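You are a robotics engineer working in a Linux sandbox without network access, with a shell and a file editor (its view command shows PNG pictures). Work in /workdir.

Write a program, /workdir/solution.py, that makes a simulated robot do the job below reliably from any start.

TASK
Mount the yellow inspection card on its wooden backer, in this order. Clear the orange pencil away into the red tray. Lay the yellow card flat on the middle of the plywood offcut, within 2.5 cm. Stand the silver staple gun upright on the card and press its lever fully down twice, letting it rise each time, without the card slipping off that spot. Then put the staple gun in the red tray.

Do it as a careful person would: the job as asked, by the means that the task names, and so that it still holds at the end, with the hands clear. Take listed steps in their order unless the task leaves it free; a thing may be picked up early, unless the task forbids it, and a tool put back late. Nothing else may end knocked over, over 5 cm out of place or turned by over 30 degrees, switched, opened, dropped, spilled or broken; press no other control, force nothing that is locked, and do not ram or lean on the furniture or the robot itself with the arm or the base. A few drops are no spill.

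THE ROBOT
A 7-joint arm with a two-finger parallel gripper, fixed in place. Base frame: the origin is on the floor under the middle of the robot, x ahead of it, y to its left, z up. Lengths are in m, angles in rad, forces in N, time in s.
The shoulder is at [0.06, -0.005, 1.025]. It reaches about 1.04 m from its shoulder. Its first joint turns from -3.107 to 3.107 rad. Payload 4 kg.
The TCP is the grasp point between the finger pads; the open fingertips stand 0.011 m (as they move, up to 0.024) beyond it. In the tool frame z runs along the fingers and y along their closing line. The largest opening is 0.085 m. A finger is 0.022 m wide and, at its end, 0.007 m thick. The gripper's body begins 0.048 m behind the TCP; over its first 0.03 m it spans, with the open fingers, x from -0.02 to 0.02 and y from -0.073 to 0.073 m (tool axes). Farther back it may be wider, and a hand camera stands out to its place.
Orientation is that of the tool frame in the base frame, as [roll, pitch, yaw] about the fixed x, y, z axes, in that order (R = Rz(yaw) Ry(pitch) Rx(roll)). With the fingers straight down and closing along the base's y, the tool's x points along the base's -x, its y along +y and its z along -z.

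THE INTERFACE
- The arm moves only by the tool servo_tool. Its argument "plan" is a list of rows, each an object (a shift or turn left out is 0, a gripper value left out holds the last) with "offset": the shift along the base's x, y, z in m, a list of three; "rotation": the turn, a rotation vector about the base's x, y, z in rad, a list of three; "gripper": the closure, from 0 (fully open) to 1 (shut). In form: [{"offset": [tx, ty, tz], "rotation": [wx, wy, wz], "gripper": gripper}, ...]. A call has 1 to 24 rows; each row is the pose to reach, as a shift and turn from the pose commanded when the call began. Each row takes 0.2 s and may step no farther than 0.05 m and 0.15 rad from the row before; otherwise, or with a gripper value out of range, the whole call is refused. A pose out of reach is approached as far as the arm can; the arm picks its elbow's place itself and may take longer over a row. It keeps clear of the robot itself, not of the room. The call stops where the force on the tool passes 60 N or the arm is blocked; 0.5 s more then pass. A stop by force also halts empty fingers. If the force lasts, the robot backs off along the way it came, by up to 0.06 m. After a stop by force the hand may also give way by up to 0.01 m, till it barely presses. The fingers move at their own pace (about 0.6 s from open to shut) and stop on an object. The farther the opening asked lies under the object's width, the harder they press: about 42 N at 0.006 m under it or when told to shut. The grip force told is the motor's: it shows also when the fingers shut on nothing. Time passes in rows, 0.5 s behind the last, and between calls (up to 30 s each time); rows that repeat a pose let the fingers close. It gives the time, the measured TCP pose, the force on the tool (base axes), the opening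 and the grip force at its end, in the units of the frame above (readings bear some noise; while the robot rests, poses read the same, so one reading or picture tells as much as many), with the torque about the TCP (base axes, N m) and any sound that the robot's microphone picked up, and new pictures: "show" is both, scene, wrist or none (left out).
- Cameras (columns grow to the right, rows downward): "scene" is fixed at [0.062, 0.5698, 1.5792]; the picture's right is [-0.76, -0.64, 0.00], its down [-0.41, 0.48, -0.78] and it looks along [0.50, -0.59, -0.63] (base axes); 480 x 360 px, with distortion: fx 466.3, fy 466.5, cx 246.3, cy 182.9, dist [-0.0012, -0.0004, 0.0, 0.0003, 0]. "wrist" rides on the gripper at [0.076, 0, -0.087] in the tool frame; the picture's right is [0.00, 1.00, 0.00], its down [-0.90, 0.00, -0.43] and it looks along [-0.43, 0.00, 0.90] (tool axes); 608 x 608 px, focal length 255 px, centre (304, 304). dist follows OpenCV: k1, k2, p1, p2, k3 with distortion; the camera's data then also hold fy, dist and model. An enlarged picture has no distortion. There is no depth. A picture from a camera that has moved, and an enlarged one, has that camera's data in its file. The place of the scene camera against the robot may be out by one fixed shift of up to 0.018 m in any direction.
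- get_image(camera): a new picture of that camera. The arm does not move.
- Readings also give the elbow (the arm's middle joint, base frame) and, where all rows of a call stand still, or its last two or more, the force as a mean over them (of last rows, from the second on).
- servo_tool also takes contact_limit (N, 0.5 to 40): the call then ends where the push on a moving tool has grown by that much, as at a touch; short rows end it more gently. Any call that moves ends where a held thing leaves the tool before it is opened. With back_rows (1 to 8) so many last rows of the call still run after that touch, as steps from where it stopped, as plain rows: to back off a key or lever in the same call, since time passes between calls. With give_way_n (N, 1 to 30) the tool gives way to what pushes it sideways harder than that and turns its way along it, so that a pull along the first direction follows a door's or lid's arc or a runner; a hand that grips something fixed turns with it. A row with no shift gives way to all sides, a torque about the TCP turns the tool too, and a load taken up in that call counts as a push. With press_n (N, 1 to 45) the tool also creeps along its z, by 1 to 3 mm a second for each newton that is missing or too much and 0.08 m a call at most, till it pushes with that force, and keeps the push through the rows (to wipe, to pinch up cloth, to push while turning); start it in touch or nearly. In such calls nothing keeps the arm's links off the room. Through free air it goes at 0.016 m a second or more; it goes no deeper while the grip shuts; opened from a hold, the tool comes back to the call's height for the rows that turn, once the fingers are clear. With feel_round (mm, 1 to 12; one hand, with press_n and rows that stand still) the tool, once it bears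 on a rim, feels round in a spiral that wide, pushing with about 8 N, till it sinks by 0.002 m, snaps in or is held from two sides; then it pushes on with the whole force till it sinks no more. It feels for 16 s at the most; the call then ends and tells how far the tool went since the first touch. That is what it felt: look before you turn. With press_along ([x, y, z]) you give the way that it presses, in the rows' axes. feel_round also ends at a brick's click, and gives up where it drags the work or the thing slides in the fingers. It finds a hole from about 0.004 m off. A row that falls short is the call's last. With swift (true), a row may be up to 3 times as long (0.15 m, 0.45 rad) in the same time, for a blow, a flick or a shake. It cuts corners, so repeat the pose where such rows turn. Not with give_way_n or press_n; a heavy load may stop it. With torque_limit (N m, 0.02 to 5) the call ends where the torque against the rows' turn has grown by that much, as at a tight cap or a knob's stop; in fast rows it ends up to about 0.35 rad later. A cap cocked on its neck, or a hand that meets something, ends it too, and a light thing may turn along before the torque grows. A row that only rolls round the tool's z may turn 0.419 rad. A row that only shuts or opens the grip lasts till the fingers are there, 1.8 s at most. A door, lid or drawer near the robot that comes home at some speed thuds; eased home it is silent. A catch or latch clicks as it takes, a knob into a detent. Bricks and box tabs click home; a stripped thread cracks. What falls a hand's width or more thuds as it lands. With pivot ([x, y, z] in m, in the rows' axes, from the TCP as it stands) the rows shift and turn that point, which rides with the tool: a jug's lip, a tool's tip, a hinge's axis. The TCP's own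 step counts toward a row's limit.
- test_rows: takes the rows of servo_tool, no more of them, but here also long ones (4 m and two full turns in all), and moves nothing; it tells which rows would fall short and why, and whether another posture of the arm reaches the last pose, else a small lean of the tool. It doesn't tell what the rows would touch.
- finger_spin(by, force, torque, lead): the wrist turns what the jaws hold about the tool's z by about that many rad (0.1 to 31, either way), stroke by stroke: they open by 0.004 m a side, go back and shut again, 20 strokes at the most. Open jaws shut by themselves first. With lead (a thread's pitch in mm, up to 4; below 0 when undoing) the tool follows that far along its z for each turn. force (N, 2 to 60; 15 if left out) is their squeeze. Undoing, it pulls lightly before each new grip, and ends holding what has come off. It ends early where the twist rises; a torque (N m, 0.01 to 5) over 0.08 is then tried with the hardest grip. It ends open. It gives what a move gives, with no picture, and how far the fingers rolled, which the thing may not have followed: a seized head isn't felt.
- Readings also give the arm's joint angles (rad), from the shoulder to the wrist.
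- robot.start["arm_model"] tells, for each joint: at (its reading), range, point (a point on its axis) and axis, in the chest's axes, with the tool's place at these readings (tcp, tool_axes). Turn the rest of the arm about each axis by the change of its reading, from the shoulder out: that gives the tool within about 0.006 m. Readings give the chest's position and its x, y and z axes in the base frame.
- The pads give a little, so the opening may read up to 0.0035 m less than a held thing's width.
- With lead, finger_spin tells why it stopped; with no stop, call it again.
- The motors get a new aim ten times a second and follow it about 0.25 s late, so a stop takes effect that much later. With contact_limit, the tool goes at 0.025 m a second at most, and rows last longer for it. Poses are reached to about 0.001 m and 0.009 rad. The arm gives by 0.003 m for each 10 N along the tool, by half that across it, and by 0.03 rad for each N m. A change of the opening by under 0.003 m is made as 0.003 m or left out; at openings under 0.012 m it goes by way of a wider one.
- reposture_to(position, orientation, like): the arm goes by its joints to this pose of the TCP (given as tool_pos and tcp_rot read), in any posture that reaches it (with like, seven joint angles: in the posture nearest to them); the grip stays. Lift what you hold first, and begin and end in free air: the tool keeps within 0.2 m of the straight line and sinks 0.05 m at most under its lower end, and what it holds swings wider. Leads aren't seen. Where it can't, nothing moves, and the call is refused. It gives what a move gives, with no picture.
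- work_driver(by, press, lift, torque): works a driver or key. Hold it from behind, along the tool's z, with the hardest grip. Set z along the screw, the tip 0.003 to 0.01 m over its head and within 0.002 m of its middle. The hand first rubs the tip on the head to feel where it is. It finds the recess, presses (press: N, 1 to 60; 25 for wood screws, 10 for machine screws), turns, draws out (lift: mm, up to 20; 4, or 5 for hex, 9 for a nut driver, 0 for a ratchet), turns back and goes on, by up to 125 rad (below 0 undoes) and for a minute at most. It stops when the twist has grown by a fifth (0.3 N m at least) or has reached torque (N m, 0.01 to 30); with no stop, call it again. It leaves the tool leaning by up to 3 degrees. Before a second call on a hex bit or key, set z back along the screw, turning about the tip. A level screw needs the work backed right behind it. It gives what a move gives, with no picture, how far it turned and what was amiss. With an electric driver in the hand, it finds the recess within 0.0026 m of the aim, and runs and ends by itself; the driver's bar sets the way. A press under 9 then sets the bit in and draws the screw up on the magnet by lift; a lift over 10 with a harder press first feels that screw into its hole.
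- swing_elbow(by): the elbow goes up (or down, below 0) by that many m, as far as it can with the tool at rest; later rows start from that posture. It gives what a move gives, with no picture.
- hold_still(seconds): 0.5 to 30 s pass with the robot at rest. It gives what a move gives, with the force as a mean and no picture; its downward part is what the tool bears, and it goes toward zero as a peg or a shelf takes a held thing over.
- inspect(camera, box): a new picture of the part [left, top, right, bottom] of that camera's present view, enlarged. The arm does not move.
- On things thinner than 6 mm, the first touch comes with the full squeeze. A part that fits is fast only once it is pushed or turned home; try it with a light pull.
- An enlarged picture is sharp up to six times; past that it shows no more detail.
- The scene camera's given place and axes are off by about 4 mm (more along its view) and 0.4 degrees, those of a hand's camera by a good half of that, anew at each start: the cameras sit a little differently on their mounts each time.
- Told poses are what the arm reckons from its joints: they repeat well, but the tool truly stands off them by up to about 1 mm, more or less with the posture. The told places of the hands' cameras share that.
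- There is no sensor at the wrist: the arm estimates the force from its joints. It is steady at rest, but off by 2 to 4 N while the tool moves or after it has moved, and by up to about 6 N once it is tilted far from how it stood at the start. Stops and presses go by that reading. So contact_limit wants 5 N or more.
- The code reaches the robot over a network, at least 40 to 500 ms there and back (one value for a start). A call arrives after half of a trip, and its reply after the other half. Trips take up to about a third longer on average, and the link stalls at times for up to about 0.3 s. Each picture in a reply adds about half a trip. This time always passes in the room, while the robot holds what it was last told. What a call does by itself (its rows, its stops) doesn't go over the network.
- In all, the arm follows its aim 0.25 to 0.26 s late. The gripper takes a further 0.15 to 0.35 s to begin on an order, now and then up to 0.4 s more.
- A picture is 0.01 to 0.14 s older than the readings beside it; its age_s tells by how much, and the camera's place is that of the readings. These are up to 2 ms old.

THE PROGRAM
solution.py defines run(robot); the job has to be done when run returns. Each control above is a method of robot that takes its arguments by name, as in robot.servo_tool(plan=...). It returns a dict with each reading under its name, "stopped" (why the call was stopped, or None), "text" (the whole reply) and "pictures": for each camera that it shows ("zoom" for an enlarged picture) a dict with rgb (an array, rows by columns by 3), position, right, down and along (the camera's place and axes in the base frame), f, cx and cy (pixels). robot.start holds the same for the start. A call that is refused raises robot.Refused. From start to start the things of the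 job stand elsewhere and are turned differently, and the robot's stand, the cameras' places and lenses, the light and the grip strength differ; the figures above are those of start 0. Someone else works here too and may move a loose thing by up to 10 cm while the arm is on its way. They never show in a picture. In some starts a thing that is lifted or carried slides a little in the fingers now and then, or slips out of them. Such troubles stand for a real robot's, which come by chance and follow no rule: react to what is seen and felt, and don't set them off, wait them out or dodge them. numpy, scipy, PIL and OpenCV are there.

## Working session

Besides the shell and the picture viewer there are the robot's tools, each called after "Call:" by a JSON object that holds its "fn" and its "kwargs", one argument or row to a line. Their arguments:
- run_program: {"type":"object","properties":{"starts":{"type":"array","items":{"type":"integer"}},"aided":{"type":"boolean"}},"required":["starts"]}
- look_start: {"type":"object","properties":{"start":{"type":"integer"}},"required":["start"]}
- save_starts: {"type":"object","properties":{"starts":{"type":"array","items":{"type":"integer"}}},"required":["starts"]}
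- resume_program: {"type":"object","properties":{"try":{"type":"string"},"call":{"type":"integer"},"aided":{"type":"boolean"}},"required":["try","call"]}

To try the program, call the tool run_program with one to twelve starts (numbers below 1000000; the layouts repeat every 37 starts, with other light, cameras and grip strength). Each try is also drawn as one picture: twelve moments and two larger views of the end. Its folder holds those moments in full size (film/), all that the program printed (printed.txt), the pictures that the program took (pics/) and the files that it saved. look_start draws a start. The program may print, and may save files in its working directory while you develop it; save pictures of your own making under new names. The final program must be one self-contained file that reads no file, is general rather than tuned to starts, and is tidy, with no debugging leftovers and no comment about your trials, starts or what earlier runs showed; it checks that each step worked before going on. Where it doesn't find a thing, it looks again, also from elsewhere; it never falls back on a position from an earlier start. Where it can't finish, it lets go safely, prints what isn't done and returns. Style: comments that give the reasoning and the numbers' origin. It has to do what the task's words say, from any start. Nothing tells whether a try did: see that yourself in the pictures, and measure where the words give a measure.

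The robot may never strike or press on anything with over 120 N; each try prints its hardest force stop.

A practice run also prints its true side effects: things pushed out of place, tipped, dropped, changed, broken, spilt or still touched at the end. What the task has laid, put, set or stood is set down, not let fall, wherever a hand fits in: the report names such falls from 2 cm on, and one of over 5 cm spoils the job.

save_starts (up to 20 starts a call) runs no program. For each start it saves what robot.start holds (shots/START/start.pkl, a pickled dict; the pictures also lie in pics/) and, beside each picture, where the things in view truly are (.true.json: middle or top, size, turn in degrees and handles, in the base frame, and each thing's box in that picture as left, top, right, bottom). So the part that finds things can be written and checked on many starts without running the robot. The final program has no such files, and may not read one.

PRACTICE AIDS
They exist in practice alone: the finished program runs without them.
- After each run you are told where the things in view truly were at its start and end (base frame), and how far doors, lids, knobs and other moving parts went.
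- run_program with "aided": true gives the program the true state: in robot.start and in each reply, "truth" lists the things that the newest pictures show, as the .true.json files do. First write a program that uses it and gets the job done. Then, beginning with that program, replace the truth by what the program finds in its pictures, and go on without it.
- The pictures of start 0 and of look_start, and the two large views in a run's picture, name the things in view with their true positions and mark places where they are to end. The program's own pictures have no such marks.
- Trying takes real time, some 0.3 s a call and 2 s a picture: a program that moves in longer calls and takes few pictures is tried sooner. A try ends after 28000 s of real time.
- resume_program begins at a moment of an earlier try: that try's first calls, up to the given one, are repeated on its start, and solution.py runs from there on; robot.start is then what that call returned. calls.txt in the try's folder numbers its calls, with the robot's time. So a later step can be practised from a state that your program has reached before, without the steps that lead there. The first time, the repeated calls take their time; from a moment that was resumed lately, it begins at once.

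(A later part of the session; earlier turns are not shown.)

Call:
{"fn": "run_program", "kwargs": {
  "starts": [9252,9256,9259,9261,9263,9266,9269,9272,9274,9277,9280,9282]
}}

```text
start 9252: the program ran to its end; ended at 506 s after 240 calls; force stops 0; side effects: none; picture: runs/046_start9252/film.png
truly, at the start (base frame, m): carpenter pencil middle [0.42, 0.019, 0.902], turned -90.0 degrees; punch list tray top [0.497, 0.301, 0.884], turned -3.0 degrees; inspection placard middle [0.605, -0.083, 0.881], turned 0.0 degrees; plywood offcut middle [0.42, 0.031, 0.889], turned -112.0 degrees; staple gun middle [0.59, 0.08, 0.93], turned -90.0 degrees; staple gun lever middle [0.59, 0.09, 1.003], turned to -0.0 degrees (shut 0.0, open 17.0); punch list tray middle [0.497, 0.301, 0.91], turned -3.0 degrees; impact driver chuck middle [0.759, 0.184, 1.088], turned to -0.0 degrees (shut 0.0, open 360.0); impact driver direction switch middle [0.744, 0.099, 1.126], turned to 0.0 degrees (shut 0.0, open 50.0); impact driver trigger middle [0.756, 0.166, 1.029], slid to -0.0 (shut 0.0, open 0.008); impact driver middle [0.748, 0.12, 1.028], turned 80.0 degrees; pipe wrench middle [0.495, 0.669, 1.095], turned -32.0 degrees
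truly, at the end (base frame, m): carpenter pencil middle [0.511, 0.328, 0.888], turned -3.0 degrees; punch list tray top [0.497, 0.301, 0.884], turned -3.0 degrees; inspection placard middle [0.421, 0.032, 0.899], turned 54.0 degrees; plywood offcut middle [0.422, 0.031, 0.889], turned -112.0 degrees; staple gun middle [0.494, 0.271, 0.934], turned -3.0 degrees; staple gun lever middle [0.484, 0.271, 1.007], turned to -0.0 degrees (shut 0.0, open 17.0); punch list tray middle [0.497, 0.301, 0.91], turned -3.0 degrees; impact driver direction switch middle [0.744, 0.099, 1.126], turned to 0.0 degrees (shut 0.0, open 50.0); impact driver middle [0.748, 0.12, 1.028], turned 80.0 degrees; impact driver trigger middle [0.756, 0.166, 1.029], slid to -0.0 (shut 0.0, open 0.008); impact driver chuck middle [0.759, 0.184, 1.088], turned to -0.0 degrees (shut 0.0, open 360.0); battery pack middle [0.75, 0.133, 0.909], turned 80.0 degrees
truly, parts that move: staple gun lever turns from 0 (shut) to 17 (open) degrees: -0 at the start, -0 to 17 on the way, -0 at the end; impact driver chuck turns from 0 (shut) to 360 (open) degrees: -0 at the start, -0 to -0 on the way, -0 at the end; impact driver direction switch turns from 0 (shut) to 50 (open) degrees: 0 at the start, 0 to 0 on the way, 0 at the end; impact driver trigger slides from 0 (shut) to 8 (open) mm: -0 at the start, -0 to -0 on the way, -0 at the end; cordless drill direction switch turns from 0 (shut) to 50 (open) degrees: -0 at the start, -0 to -0 on the way, -0 at the end; cordless drill chuck turns from 0 (shut) to 360 (open) degrees: 0 at the start, 0 to 0 on the way, 0 at the end; cordless drill trigger slides from 0 (shut) to 8 (open) mm: -0 at the start, -0 to -0 on the way, -0 at the end; battery pack release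 button turns from 0 (shut) to 14 (open) degrees: -0 at the start, -0 to -0 on the way, -0 at the end
Setback: the jaws shut to 0 mm, which is not the card. Looking again.
Done.

start 9256: the program ran to its end; ended at 351 s after 161 calls; force stops 0; side effects: none; picture: runs/046_start9256/film.png
truly, at the start (base frame, m): carpenter pencil middle [0.42, -0.081, 0.902], turned -90.0 degrees; punch list tray top [0.653, 0.217, 0.884], turned -6.0 degrees; inspection placard middle [0.705, -0.185, 0.881], turned 0.0 degrees; plywood offcut middle [0.42, -0.069, 0.889], turned -112.0 degrees; staple gun middle [0.59, -0.02, 0.93], turned -90.0 degrees; staple gun lever middle [0.59, -0.01, 1.003], turned to -0.0 degrees (shut 0.0, open 17.0); impact driver direction switch middle [0.744, -0.001, 1.126], turned to 0.0 degrees (shut 0.0, open 50.0); impact driver middle [0.748, 0.02, 1.028], turned 80.0 degrees; impact driver chuck middle [0.759, 0.084, 1.088], turned to -0.0 degrees (shut 0.0, open 360.0); impact driver trigger middle [0.756, 0.066, 1.029], slid to -0.0 (shut 0.0, open 0.008); punch list tray middle [0.653, 0.217, 0.91], turned -6.0 degrees
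truly, at the end (base frame, m): carpenter pencil middle [0.637, 0.187, 0.888], turned 174.0 degrees; punch list tray top [0.653, 0.217, 0.884], turned -6.0 degrees; inspection placard middle [0.79, -0.233, 0.881], turned 0.0 degrees; plywood offcut middle [0.42, -0.069, 0.889], turned -112.0 degrees; staple gun middle [0.59, -0.02, 0.93], turned -90.0 degrees; staple gun lever middle [0.59, -0.01, 1.003], turned to -0.0 degrees (shut 0.0, open 17.0); impact driver direction switch middle [0.744, -0.001, 1.126], turned to 0.0 degrees (shut 0.0, open 50.0); impact driver chuck middle [0.759, 0.084, 1.088], turned to -0.0 degrees (shut 0.0, open 360.0); impact driver middle [0.748, 0.02, 1.028], turned 80.0 degrees; cordless drill chuck middle [0.822, 0.021, 1.088], turned to 0.0 degrees (shut 0.0, open 360.0); impact driver trigger middle [0.756, 0.066, 1.029], slid to -0.0 (shut 0.0, open 0.008); cordless drill direction switch middle [0.86, -0.083, 1.126], turned to -0.0 degrees (shut 0.0, open 50.0); cordless drill trigger middle [0.837, -0.019, 1.029], slid to -0.0 (shut 0.0, open 0.008); cordless drill middle [0.852, -0.062, 1.028], turned 110.0 degrees; battery pack middle [0.75, 0.033, 0.909], turned 80.0 degrees; battery pack release button middle [0.76, 0.092, 0.921], turned to -0.0 degrees (shut 0.0, open 14.0)
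truly, parts that move: staple gun lever turns from 0 (shut) to 17 (open) degrees: -0 at the start, -0 to -0 on the way, -0 at the end; impact driver direction switch turns from 0 (shut) to 50 (open) degrees: 0 at the start, 0 to 0 on the way, 0 at the end; impact driver chuck turns from 0 (shut) to 360 (open) degrees: -0 at the start, -0 to -0 on the way, -0 at the end; impact driver trigger slides from 0 (shut) to 8 (open) mm: -0 at the start, -0 to -0 on the way, -0 at the end; cordless drill chuck turns from 0 (shut) to 360 (open) degrees: 0 at the start, 0 to 0 on the way, 0 at the end; cordless drill direction switch turns from 0 (shut) to 50 (open) degrees: -0 at the start, -0 to -0 on the way, -0 at the end; cordless drill trigger slides from 0 (shut) to 8 (open) mm: -0 at the start, -0 to -0 on the way, -0 at the end; battery pack release button turns from 0 (shut) to 14 (open) degrees: -0 at the start, -0 to -0 on the way, -0 at the end
Setback: the jaws shut to 0 mm, which is not the card. Looking again.
Stopped, as the card cannot be found. Not done: laying the card on the plywood; standing the staple gun on the card; pressing its lever twice; putting the staple gun in the tray.

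start 9259: the program ran to its end; ended at 448 s after 220 calls; force stops 0; side effects: none; picture: runs/046_start9259/film.png
truly, at the start (base frame, m): carpenter pencil middle [0.42, 0.019, 0.902], turned -90.0 degrees; punch list tray top [0.59, 0.3, 0.884], turned 0.0 degrees; inspection placard middle [0.891, -0.112, 0.881], turned 0.0 degrees; plywood offcut middle [0.42, 0.031, 0.889], turned -112.0 degrees; staple gun middle [0.599, 0.117, 0.93], turned -44.0 degrees; staple gun lever middle [0.592, 0.124, 1.003], turned to -0.0 degrees (shut 0.0, open 17.0); impact driver direction switch middle [0.744, 0.099, 1.126], turned to 0.0 degrees (shut 0.0, open 50.0); impact driver middle [0.748, 0.12, 1.028], turned 80.0 degrees; impact driver trigger middle [0.756, 0.166, 1.029], slid to -0.0 (shut 0.0, open 0.008)
truly, at the end (base frame, m): carpenter pencil middle [0.602, 0.328, 0.888], turned 0.0 degrees; punch list tray top [0.59, 0.3, 0.884], turned 0.0 degrees; inspection placard middle [0.42, 0.03, 0.899], turned 61.0 degrees; plywood offcut middle [0.422, 0.031, 0.889], turned -113.0 degrees; staple gun middle [0.588, 0.272, 0.934], turned 180.0 degrees; staple gun lever middle [0.598, 0.272, 1.007], turned to -0.0 degrees (shut 0.0, open 17.0); impact driver direction switch middle [0.744, 0.099, 1.126], turned to 0.0 degrees (shut 0.0, open 50.0); impact driver middle [0.748, 0.12, 1.028], turned 80.0 degrees; punch list tray middle [0.59, 0.3, 0.91], turned 0.0 degrees
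truly, parts that move: staple gun lever turns from 0 (shut) to 17 (open) degrees: -0 at the start, -0 to 17 on the way, -0 at the end; impact driver direction switch turns from 0 (shut) to 50 (open) degrees: 0 at the start, 0 to 0 on the way, 0 at the end; impact driver trigger slides from 0 (shut) to 8 (open) mm: -0 at the start, -0 to -0 on the way, -0 at the end; impact driver chuck turns from 0 (shut) to 360 (open) degrees: -0 at the start, -0 to -0 on the way, -0 at the end; cordless drill chuck turns from 0 (shut) to 360 (open) degrees: 0 at the start, 0 to 0 on the way, 0 at the end; cordless drill direction switch turns from 0 (shut) to 50 (open) degrees: -0 at the start, -0 to -0 on the way, -0 at the end; cordless drill trigger slides from 0 (shut) to 8 (open) mm: -0 at the start, -0 to -0 on the way, -0 at the end; battery pack release button turns from 0 (shut) to 14 (open) degrees: -0 at the start, -0 to -0 on the way, -0 at the end
Done.

start 9261: the program ran to its end; ended at 461 s after 237 calls; force stops 0; side effects: none; picture: runs/046_start9261/film.png
truly, at the start (base frame, m): carpenter pencil middle [0.42, -0.031, 0.902], turned -90.0 degrees; punch list tray top [0.517, 0.296, 0.884], turned 175.0 degrees; inspection placard middle [0.729, -0.147, 0.881], turned 0.0 degrees; plywood offcut middle [0.42, -0.019, 0.889], turned -112.0 degrees; staple gun middle [0.612, -0.079, 0.93], turned -81.0 degrees; staple gun lever middle [0.61, -0.069, 1.003], turned to -0.0 degrees (shut 0.0, open 17.0); punch list tray middle [0.517, 0.296, 0.91], turned 175.0 degrees; impact driver chuck middle [0.759, 0.134, 1.088], turned to -0.0 degrees (shut 0.0, open 360.0); impact driver direction switch middle [0.744, 0.049, 1.126],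 turned to 0.0 degrees (shut 0.0, open 50.0); impact driver middle [0.748, 0.07, 1.028], turned 80.0 degrees; pipe wrench middle [0.495, 0.619, 1.095], turned -32.0 degrees
truly, at the end (base frame, m): carpenter pencil middle [0.502, 0.268, 0.888], turned 175.0 degrees; punch list tray top [0.517, 0.296, 0.884], turned 175.0 degrees; inspection placard middle [0.421, -0.019, 0.899], turned 53.0 degrees; plywood offcut middle [0.422, -0.019, 0.889], turned -112.0 degrees; staple gun middle [0.512, 0.308, 0.934], turned 175.0 degrees; staple gun lever middle [0.522, 0.308, 1.007], turned to -0.0 degrees (shut 0.0, open 17.0); impact driver direction switch middle [0.744, 0.049, 1.126], turned to 0.0 degrees (shut 0.0, open 50.0); punch list tray middle [0.517, 0.296, 0.91], turned 175.0 degrees; impact driver middle [0.748, 0.07, 1.028], turned 80.0 degrees; impact driver chuck middle [0.759, 0.134, 1.088], turned to -0.0 degrees (shut 0.0, open 360.0)
truly, parts that move: staple gun lever turns from 0 (shut) to 17 (open) degrees: -0 at the start, -0 to 17 on the way, -0 at the end; impact driver chuck turns from 0 (shut) to 360 (open) degrees: -0 at the start, -0 to -0 on the way, -0 at the end; impact driver direction switch turns from 0 (shut) to 50 (open) degrees: 0 at the start, 0 to 0 on the way, 0 at the end; impact driver trigger slides from 0 (shut) to 8 (open) mm: -0 at the start, -0 to -0 on the way, -0 at the end; cordless drill chuck turns from 0 (shut) to 360 (open) degrees: 0 at the start, 0 to 0 on the way, 0 at the end; cordless drill direction switch turns from 0 (shut) to 50 (open) degrees: -0 at the start, -0 to -0 on the way, -0 at the end; cordless drill trigger slides from 0 (shut) to 8 (open) mm: -0 at the start, -0 to -0 on the way, -0 at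 the end; battery pack release button turns from 0 (shut) to 14 (open) degrees: -0 at the start, -0 to -0 on the way, -0 at the end
Setback: the card was moved. Looking again.
Done.

start 9263: the program ran to its end; ended at 442 s after 205 calls; force stops 0; side effects: none; picture: runs/046_start9263/film.png
truly, at the start (base frame, m): carpenter pencil middle [0.42, -0.031, 0.902], turned -90.0 degrees; punch list tray top [0.59, 0.25, 0.884], turned 0.0 degrees; inspection placard middle [0.649, -0.136, 0.881], turned 0.0 degrees; plywood offcut middle [0.42, -0.019, 0.889], turned -112.0 degrees; staple gun middle [0.59, 0.03, 0.93], turned -90.0 degrees; staple gun lever middle [0.59, 0.04, 1.003], turned to -0.0 degrees (shut 0.0, open 17.0); impact driver direction switch middle [0.744, 0.049, 1.126], turned to 0.0 degrees (shut 0.0, open 50.0); impact driver middle [0.748, 0.07, 1.028], turned 80.0 degrees; impact driver chuck middle [0.759, 0.134, 1.088], turned to -0.0 degrees (shut 0.0, open 360.0); impact driver trigger middle [0.756, 0.116, 1.029], slid to -0.0 (shut 0.0, open 0.008)
truly, at the end (base frame, m): carpenter pencil middle [0.602, 0.278, 0.888], turned 0.0 degrees; punch list tray top [0.59, 0.25, 0.884], turned 0.0 degrees; inspection placard middle [0.429, -0.015, 0.899], turned 53.0 degrees; plywood offcut middle [0.422, -0.019, 0.889], turned -113.0 degrees; staple gun middle [0.587, 0.22, 0.934], turned 0.0 degrees; staple gun lever middle [0.577, 0.22, 1.007], turned to -0.0 degrees (shut 0.0, open 17.0); impact driver direction switch middle [0.744, 0.049, 1.126], turned to 0.0 degrees (shut 0.0, open 50.0); punch list tray middle [0.59, 0.25, 0.91], turned 0.0 degrees; impact driver middle [0.748, 0.07, 1.028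], turned 80.0 degrees; impact driver chuck middle [0.759, 0.134, 1.088], turned to -0.0 degrees (shut 0.0, open 360.0); impact driver trigger middle [0.756, 0.116, 1.029], slid to -0.0 (shut 0.0, open 0.008); battery pack middle [0.75, 0.083, 0.909], turned 80.0 degrees; battery pack release button middle [0.76, 0.142, 0.921], turned to -0.0 degrees (shut 0.0, open 14.0); cordless drill chuck middle [0.822, 0.071, 1.088], turned to 0.0 degrees (shut 0.0, open 360.0)
truly, parts that move: staple gun lever turns from 0 (shut) to 17 (open) degrees: -0 at the start, -0 to 17 on the way, -0 at the end; impact driver direction switch turns from 0 (shut) to 50 (open) degrees: 0 at the start, 0 to 0 on the way, 0 at the end; impact driver chuck turns from 0 (shut) to 360 (open) degrees: -0 at the start, -0 to -0 on the way, -0 at the end; impact driver trigger slides from 0 (shut) to 8 (open) mm: -0 at the start, -0 to -0 on the way, -0 at the end; cordless drill chuck turns from 0 (shut) to 360 (open) degrees: 0 at the start, 0 to 0 on the way, 0 at the end; cordless drill direction switch turns from 0 (shut) to 50 (open) degrees: -0 at the start, -0 to -0 on the way, -0 at the end; battery pack release button turns from 0 (shut) to 14 (open) degrees: -0 at the start, -0 to -0 on the way, -0 at the end; cordless drill trigger slides from 0 (shut) to 8 (open) mm: -0 at the start, -0 to -0 on the way, -0 at the end
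Done.

start 9266: the program ran to its end; ended at 434 s after 197 calls; force stops 0; side effects: none; picture: runs/046_start9266/film.png
truly, at the start (base frame, m): carpenter pencil middle [0.42, -0.031, 0.902], turned -90.0 degrees; punch list tray top [0.59, 0.25, 0.884], turned 0.0 degrees; inspection placard middle [0.678, -0.147, 0.881], turned 0.0 degrees; plywood offcut middle [0.42, -0.019, 0.889], turned -112.0 degrees; staple gun middle [0.625, 0.055, 0.93], turned 119.0 degrees; staple gun lever middle [0.63, 0.046, 1.003], turned to -0.0 degrees (shut 0.0, open 17.0); impact driver direction switch middle [0.744, 0.049, 1.126], turned to 0.0 degrees (shut 0.0, open 50.0)
truly, at the end (base frame, m): punch list tray top [0.59, 0.25, 0.884], turned 0.0 degrees; inspection placard middle [0.431, -0.018, 0.899], turned 54.0 degrees; plywood offcut middle [0.423, -0.019, 0.889], turned -112.0 degrees; staple gun middle [0.592, 0.222, 0.934], turned -180.0 degrees; staple gun lever middle [0.602, 0.222, 1.007], turned to -0.0 degrees (shut 0.0, open 17.0); impact driver direction switch middle [0.744, 0.049, 1.126], turned to 0.0 degrees (shut 0.0, open 50.0); impact driver middle [0.748, 0.07, 1.028], turned 80.0 degrees; impact driver chuck middle [0.759, 0.134, 1.088], turned to -0.0 degrees (shut 0.0, open 360.0); punch list tray middle [0.59, 0.25, 0.91], turned 0.0 degrees; battery pack middle [0.75, 0.083, 0.909], turned 80.0 degrees
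truly, parts that move: staple gun lever turns from 0 (shut) to 17 (open) degrees: -0 at the start, -0 to 17 on the way, -0 at the end; impact driver direction switch turns from 0 (shut) to 50 (open) degrees: 0 at the start, 0 to 0 on the way, 0 at the end; impact driver chuck turns from 0 (shut) to 360 (open) degrees: -0 at the start, -0 to -0 on the way, -0 at the end; cordless drill chuck turns from 0 (shut) to 360 (open) degrees: 0 at the start, 0 to 0 on the way, 0 at the end; impact driver trigger slides from 0 (shut) to 8 (open) mm: -0 at the start, -0 to -0 on the way, -0 at the end; cordless drill direction switch turns from 0 (shut) to 50 (open) degrees: -0 at the start, -0 to -0 on the way, -0 at the end; cordless drill trigger slides from 0 (shut) to 8 (open) mm: -0 at the start, -0 to -0 on the way, -0 at the end; battery pack release button turns from 0 (shut) to 14 (open) degrees: -0 at the start, -0 to -0 on the way, -0 at the end
Done.

start 9269: the program ran to its end; ended at 398 s after 195 calls; force stops 0; side effects: none; picture: runs/046_start9269/film.png
truly, at the start (base frame, m): carpenter pencil middle [0.47, -0.081, 0.902], turned -90.0 degrees; punch list tray top [0.64, 0.2, 0.884], turned 0.0 degrees; inspection placard middle [0.77, -0.187, 0.881], turned 0.0 degrees; plywood offcut middle [0.47, -0.069, 0.889], turned -112.0 degrees; staple gun middle [0.657, -0.036, 0.93], turned -87.0 degrees; staple gun lever middle [0.656, -0.026, 1.003], turned to -0.0 degrees (shut 0.0, open 17.0)
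truly, at the end (base frame, m): carpenter pencil middle [0.654, 0.231, 0.888], turned 0.0 degrees; punch list tray top [0.64, 0.2, 0.884], turned 0.0 degrees; inspection placard middle [0.481, -0.067, 0.899], turned 46.0 degrees; plywood offcut middle [0.472, -0.069, 0.889], turned -113.0 degrees; staple gun middle [0.642, 0.18, 0.934], turned 0.0 degrees; staple gun lever middle [0.632, 0.18, 1.007], turned to -0.0 degrees (shut 0.0, open 17.0); impact driver direction switch middle [0.794, -0.001, 1.126], turned to 0.0 degrees (shut 0.0, open 50.0); punch list tray middle [0.64, 0.2, 0.91], turned 0.0 degrees; impact driver middle [0.798, 0.02, 1.028], turned 80.0 degrees; impact driver trigger middle [0.806, 0.066, 1.029], slid to -0.0 (shut 0.0, open 0.008); impact driver chuck middle [0.809, 0.084, 1.088], turned to -0.0 degrees (shut 0.0, open 360.0); battery pack middle [0.8, 0.033, 0.909], turned 80.0 degrees; battery pack release button middle [0.81, 0.092, 0.921], turned to -0.0 degrees (shut 0.0, open 14.0); cordless drill chuck middle [0.872, 0.021, 1.088], turned to 0.0 degrees (shut 0.0, open 360.0)
truly, parts that move: staple gun lever turns from 0 (shut) to 17 (open) degrees: -0 at the start, -0 to 17 on the way, -0 at the end; impact driver direction switch turns from 0 (shut) to 50 (open) degrees: 0 at the start, 0 to 0 on the way, 0 at the end; impact driver chuck turns from 0 (shut) to 360 (open) degrees: -0 at the start, -0 to -0 on the way, -0 at the end; impact driver trigger slides from 0 (shut) to 8 (open) mm: -0 at the start, -0 to -0 on the way, -0 at the end; cordless drill chuck turns from 0 (shut) to 360 (open) degrees: 0 at the start, 0 to 0 on the way, 0 at the end; cordless drill direction switch turns from 0 (shut) to 50 (open) degrees: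 -0 at the start, -0 to -0 on the way, -0 at the end; battery pack release button turns from 0 (shut) to 14 (open) degrees: -0 at the start, -0 to -0 on the way, -0 at the end; battery pack release button turns from 0 (shut) to 14 (open) degrees: -0 at the start, -0 to -0 on the way, -0 at the end
Done.

start 9272: the program ran to its end; ended at 543 s after 239 calls; force stops 0; side effects: none; picture: runs/046_start9272/film.png
truly, at the start (base frame, m): carpenter pencil middle [0.42, -0.031, 0.902], turned -90.0 degrees; punch list tray top [0.581, 0.273, 0.884], turned -174.0 degrees; inspection placard middle [0.736, -0.136, 0.881], turned 0.0 degrees; plywood offcut middle [0.42, -0.019, 0.889], turned -112.0 degrees; staple gun middle [0.592, 0.011, 0.93], turned 88.0 degrees; staple gun lever middle [0.592, 0.001, 1.003], turned to -0.0 degrees (shut 0.0, open 17.0); impact driver direction switch middle [0.744, 0.049, 1.126], turned to 0.0 degrees (shut 0.0, open 50.0); impact driver middle [0.748, 0.07, 1.028], turned 80.0 degrees; impact driver chuck middle [0.759, 0.134, 1.088], turned to -0.0 degrees (shut 0.0, open 360.0)
truly, at the end (base frame, m): carpenter pencil middle [0.598, 0.244, 0.888], turned 6.0 degrees; punch list tray top [0.581, 0.273, 0.884], turned -174.0 degrees; inspection placard middle [0.427, -0.013, 0.899], turned 54.0 degrees; plywood offcut middle [0.422, -0.019, 0.889], turned -112.0 degrees; staple gun middle [0.583, 0.283, 0.934], turned -175.0 degrees; staple gun lever middle [0.593, 0.284, 1.007], turned to -0.0 degrees (shut 0.0, open 17.0); impact driver direction switch middle [0.744, 0.049, 1.126], turned to 0.0 degrees (shut 0.0, open 50.0); impact driver middle [0.748, 0.07, 1.028], turned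 80.0 degrees; impact driver trigger middle [0.756, 0.116, 1.029], slid to -0.0 (shut 0.0, open 0.008); impact driver chuck middle [0.759, 0.134, 1.088], turned to -0.0 degrees (shut 0.0, open 360.0); battery pack middle [0.75, 0.083, 0.909], turned 80.0 degrees; punch list tray middle [0.581, 0.273, 0.91], turned -174.0 degrees
truly, parts that move: staple gun lever turns from 0 (shut) to 17 (open) degrees: -0 at the start, -0 to 17 on the way, -0 at the end; impact driver direction switch turns from 0 (shut) to 50 (open) degrees: 0 at the start, 0 to 0 on the way, 0 at the end; impact driver chuck turns from 0 (shut) to 360 (open) degrees: -0 at the start, -0 to -0 on the way, -0 at the end; impact driver trigger slides from 0 (shut) to 8 (open) mm: -0 at the start, -0 to -0 on the way, -0 at the end; cordless drill chuck turns from 0 (shut) to 360 (open) degrees: 0 at the start, 0 to 0 on the way, 0 at the end; cordless drill direction switch turns from 0 (shut) to 50 (open) degrees: -0 at the start, -0 to -0 on the way, -0 at the end; battery pack release button turns from 0 (shut) to 14 (open) degrees: -0 at the start, -0 to -0 on the way, -0 at the end; cordless drill trigger slides from 0 (shut) to 8 (open) mm: -0 at the start, -0 to -0 on the way, -0 at the end
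Setback: the jaws shut to 0 mm, which is not the card. Looking again.
Done.

start 9274: the program ran to its end; ended at 398 s after 202 calls; force stops 0; side effects: none; picture: runs/046_start9274/film.png
truly, at the start (base frame, m): carpenter pencil middle [0.47, -0.031, 0.902], turned -90.0 degrees; punch list tray top [0.574, 0.237, 0.884], turned 0.0 degrees; inspection placard middle [0.781, -0.145, 0.881], turned 0.0 degrees; plywood offcut middle [0.47, -0.019, 0.889], turned -112.0 degrees; staple gun middle [0.613, -0.002, 0.93], turned -81.0 degrees; staple gun lever middle [0.611, 0.008, 1.003], turned to -0.0 degrees (shut 0.0, open 17.0); punch list tray middle [0.574, 0.237, 0.91], turned 0.0 degrees; pipe wrench middle [0.545, 0.619, 1.095], turned -32.0 degrees
truly, at the end (base frame, m): carpenter pencil middle [0.563, 0.265, 0.888], turned -180.0 degrees; punch list tray top [0.574, 0.237, 0.884], turned 0.0 degrees; inspection placard middle [0.472, -0.019, 0.899], turned 53.0 degrees; plywood offcut middle [0.472, -0.019, 0.889], turned -113.0 degrees; staple gun middle [0.574, 0.205, 0.934], turned 0.0 degrees; staple gun lever middle [0.564, 0.205, 1.007], turned to -0.0 degrees (shut 0.0, open 17.0); punch list tray middle [0.574, 0.237, 0.91], turned 0.0 degrees; impact driver direction switch middle [0.794, 0.049, 1.126], turned to 0.0 degrees (shut 0.0, open 50.0); impact driver middle [0.798, 0.07, 1.028], turned 80.0 degrees; impact driver chuck middle [0.809, 0.134, 1.088], turned to -0.0 degrees (shut 0.0, open 360.0); battery pack middle [0.8, 0.083, 0.909], turned 80.0 degrees
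truly, parts that move: staple gun lever turns from 0 (shut) to 17 (open) degrees: -0 at the start, -0 to 17 on the way, -0 at the end; impact driver direction switch turns from 0 (shut) to 50 (open) degrees: 0 at the start, 0 to 0 on the way, 0 at the end; impact driver chuck turns from 0 (shut) to 360 (open) degrees: -0 at the start, -0 to -0 on the way, -0 at the end; cordless drill direction switch turns from 0 (shut) to 50 (open) degrees: -0 at the start, -0 to -0 on the way, -0 at the end; cordless drill chuck turns from 0 (shut) to 360 (open) degrees: 0 at the start, 0 to 0 on the way, 0 at the end; battery pack release button turns from 0 (shut) to 14 (open) degrees: -0 at the start, -0 to -0 on the way, -0 at the end; end cabinet top drawer slides from 0 (shut) to 400 (open) mm: 0 at the start, 0 to 0 on the way, 0 at the end; cordless drill trigger slides from 0 (shut) to 8 (open) mm: -0 at the start, -0 to -0 on the way, -0 at the end
Done.

start 9277: the program ran to its end; ended at 419 s after 205 calls; force stops 0; side effects: none; picture: runs/046_start9277/film.png
truly, at the start (base frame, m): carpenter pencil middle [0.47, -0.081, 0.902], turned -90.0 degrees; punch list tray top [0.576, 0.193, 0.884], turned 180.0 degrees; inspection placard middle [0.639, -0.196, 0.881], turned 0.0 degrees; plywood offcut middle [0.47, -0.069, 0.889], turned -112.0 degrees; staple gun middle [0.64, -0.02, 0.93], turned -90.0 degrees; staple gun lever middle [0.64, -0.01, 1.003], turned to -0.0 degrees (shut 0.0, open 17.0); impact driver direction switch middle [0.794, -0.001, 1.126], turned to 0.0 degrees (shut 0.0, open 50.0); punch list tray middle [0.576, 0.193, 0.91], turned 180.0 degrees
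truly, at the end (base frame, m): carpenter pencil middle [0.589, 0.225, 0.888], turned 0.0 degrees; punch list tray top [0.576, 0.193, 0.884], turned 180.0 degrees; inspection placard middle [0.473, -0.07, 0.899], turned 46.0 degrees; plywood offcut middle [0.472, -0.07, 0.889], turned -113.0 degrees; staple gun middle [0.576, 0.175, 0.934], turned 0.0 degrees; staple gun lever middle [0.566, 0.175, 1.007], turned to -0.0 degrees (shut 0.0, open 17.0); punch list tray middle [0.576, 0.193, 0.91], turned 180.0 degrees; impact driver direction switch middle [0.794, -0.001, 1.126], turned to 0.0 degrees (shut 0.0, open 50.0); impact driver middle [0.798, 0.02, 1.028], turned 80.0 degrees; impact driver trigger middle [0.806, 0.066, 1.029], slid to -0.0 (shut 0.0, open 0.008); impact driver chuck middle [0.809, 0.084, 1.088], turned to -0.0 degrees (shut 0.0, open 360.0); battery pack middle [0.8, 0.033, 0.909], turned 80.0 degrees; battery pack release button middle [0.81, 0.092, 0.921], turned to -0.0 degrees (shut 0.0, open 14.0)
truly, parts that move: staple gun lever turns from 0 (shut) to 17 (open) degrees: -0 at the start, -0 to 17 on the way, -0 at the end; impact driver direction switch turns from 0 (shut) to 50 (open) degrees: 0 at the start, 0 to 0 on the way, 0 at the end; impact driver chuck turns from 0 (shut) to 360 (open) degrees: -0 at the start, -0 to -0 on the way, -0 at the end; impact driver trigger slides from 0 (shut) to 8 (open) mm: -0 at the start, -0 to -0 on the way, -0 at the end; cordless drill chuck turns from 0 (shut) to 360 (open) degrees: 0 at the start, 0 to 0 on the way, 0 at the end; cordless drill direction switch turns from 0 (shut) to 50 (open) degrees: -0 at the start, -0 to -0 on the way, -0 at the end; battery pack release button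 turns from 0 (shut) to 14 (open) degrees: -0 at the start, -0 to -0 on the way, -0 at the end; battery pack release button turns from 0 (shut) to 14 (open) degrees: -0 at the start, -0 to -0 on the way, -0 at the end
Done.

start 9280: the program ran to its end; ended at 434 s after 200 calls; force stops 0; side effects: none; picture: runs/046_start9280/film.png
truly, at the start (base frame, m): carpenter pencil middle [0.42, -0.031, 0.902], turned -90.0 degrees; punch list tray top [0.674, 0.279, 0.884], turned 7.0 degrees; inspection placard middle [0.733, -0.142, 0.881], turned 0.0 degrees; plywood offcut middle [0.42, -0.019, 0.889], turned -112.0 degrees; staple gun middle [0.394, 0.17, 0.93], turned 179.0 degrees; staple gun lever middle [0.404, 0.17, 1.003], turned to -0.0 degrees (shut 0.0, open 17.0); impact driver direction switch middle [0.744, 0.049, 1.126], turned to 0.0 degrees (shut 0.0, open 50.0); impact driver middle [0.748, 0.07, 1.028], turned 80.0 degrees; impact driver chuck middle [0.759, 0.134, 1.088], turned to -0.0 degrees (shut 0.0, open 360.0); impact driver trigger middle [0.756, 0.116, 1.029], slid to -0.0 (shut 0.0, open 0.008)
truly, at the end (base frame, m): carpenter pencil middle [0.665, 0.247, 0.888], turned -173.0 degrees; punch list tray top [0.674, 0.279, 0.884], turned 7.0 degrees; inspection placard middle [0.429, -0.014, 0.899], turned 55.0 degrees; plywood offcut middle [0.422, -0.019, 0.889], turned -112.0 degrees; staple gun middle [0.66, 0.287, 0.934], turned -173.0 degrees; staple gun lever middle [0.67, 0.288, 1.007], turned to -0.0 degrees (shut 0.0, open 17.0); impact driver direction switch middle [0.744, 0.049, 1.126], turned to 0.0 degrees (shut 0.0, open 50.0); impact driver middle [0.748, 0.07, 1.028], turned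 80.0 degrees; impact driver chuck middle [0.759, 0.134, 1.088], turned to -0.0 degrees (shut 0.0, open 360.0); battery pack middle [0.75, 0.083, 0.909], turned 80.0 degrees; punch list tray middle [0.674, 0.279, 0.91], turned 7.0 degrees; cordless drill chuck middle [0.822, 0.071, 1.088], turned to 0.0 degrees (shut 0.0, open 360.0)
truly, parts that move: staple gun lever turns from 0 (shut) to 17 (open) degrees: -0 at the start, -0 to 17 on the way, -0 at the end; impact driver direction switch turns from 0 (shut) to 50 (open) degrees: 0 at the start, 0 to 0 on the way, 0 at the end; impact driver chuck turns from 0 (shut) to 360 (open) degrees: -0 at the start, -0 to -0 on the way, -0 at the end; impact driver trigger slides from 0 (shut) to 8 (open) mm: -0 at the start, -0 to -0 on the way, -0 at the end; cordless drill chuck turns from 0 (shut) to 360 (open) degrees: 0 at the start, 0 to 0 on the way, 0 at the end; cordless drill direction switch turns from 0 (shut) to 50 (open) degrees: -0 at the start, -0 to -0 on the way, -0 at the end; battery pack release button turns from 0 (shut) to 14 (open) degrees: -0 at the start, -0 to -0 on the way, -0 at the end; cordless drill trigger slides from 0 (shut) to 8 (open) mm: -0 at the start, -0 to -0 on the way, -0 at the end
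Done.

start 9282: the program ran to its end; ended at 497 s after 214 calls; force stops 0; side effects: none; picture: runs/046_start9282/film.png
truly, at the start (base frame, m): carpenter pencil middle [0.42, -0.031, 0.902], turned -90.0 degrees; punch list tray top [0.59, 0.25, 0.884], turned 0.0 degrees; inspection placard middle [0.713, -0.145, 0.881], turned 0.0 degrees; plywood offcut middle [0.42, -0.019, 0.889], turned -112.0 degrees; staple gun middle [0.571, -0.016, 0.93], turned 72.0 degrees; staple gun lever middle [0.568, -0.026, 1.003], turned to -0.0 degrees (shut 0.0, open 17.0)
truly, at the end (base frame, m): carpenter pencil middle [0.603, 0.281, 0.888], turned 0.0 degrees; punch list tray top [0.59, 0.25, 0.884], turned 0.0 degrees; inspection placard middle [0.42, -0.017, 0.899], turned 40.0 degrees; plywood offcut middle [0.423, -0.019, 0.889], turned -112.0 degrees; staple gun middle [0.593, 0.232, 0.934], turned -179.0 degrees; staple gun lever middle [0.603, 0.232, 1.007], turned to -0.0 degrees (shut 0.0, open 17.0); impact driver direction switch middle [0.744, 0.049, 1.126], turned to 0.0 degrees (shut 0.0, open 50.0); impact driver middle [0.748, 0.07, 1.028], turned 80.0 degrees; impact driver chuck middle [0.759, 0.134, 1.088], turned to -0.0 degrees (shut 0.0, open 360.0); punch list tray middle [0.59, 0.25, 0.91], turned 0.0 degrees; battery pack middle [0.75, 0.083, 0.909], turned 80.0 degrees
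truly, parts that move: staple gun lever turns from 0 (shut) to 17 (open) degrees: -0 at the start, -0 to 17 on the way, -0 at the end; impact driver direction switch turns from 0 (shut) to 50 (open) degrees: 0 at the start, 0 to 0 on the way, 0 at the end; impact driver chuck turns from 0 (shut) to 360 (open) degrees: -0 at the start, -0 to -0 on the way, -0 at the end; cordless drill chuck turns from 0 (shut) to 360 (open) degrees: 0 at the start, 0 to 0 on the way, 0 at the end; impact driver trigger slides from 0 (shut) to 8 (open) mm: -0 at the start, -0 to -0 on the way, -0 at the end; cordless drill direction switch turns from 0 (shut) to 50 (open) degrees: -0 at the start, -0 to -0 on the way, -0 at the end; battery pack release button turns from 0 (shut) to 14 (open) degrees: -0 at the start, -0 to -0 on the way, -0 at the end; cordless drill trigger slides from 0 (shut) to 8 (open) mm: -0 at the start, -0 to -0 on the way, -0 at the end
Done.
```

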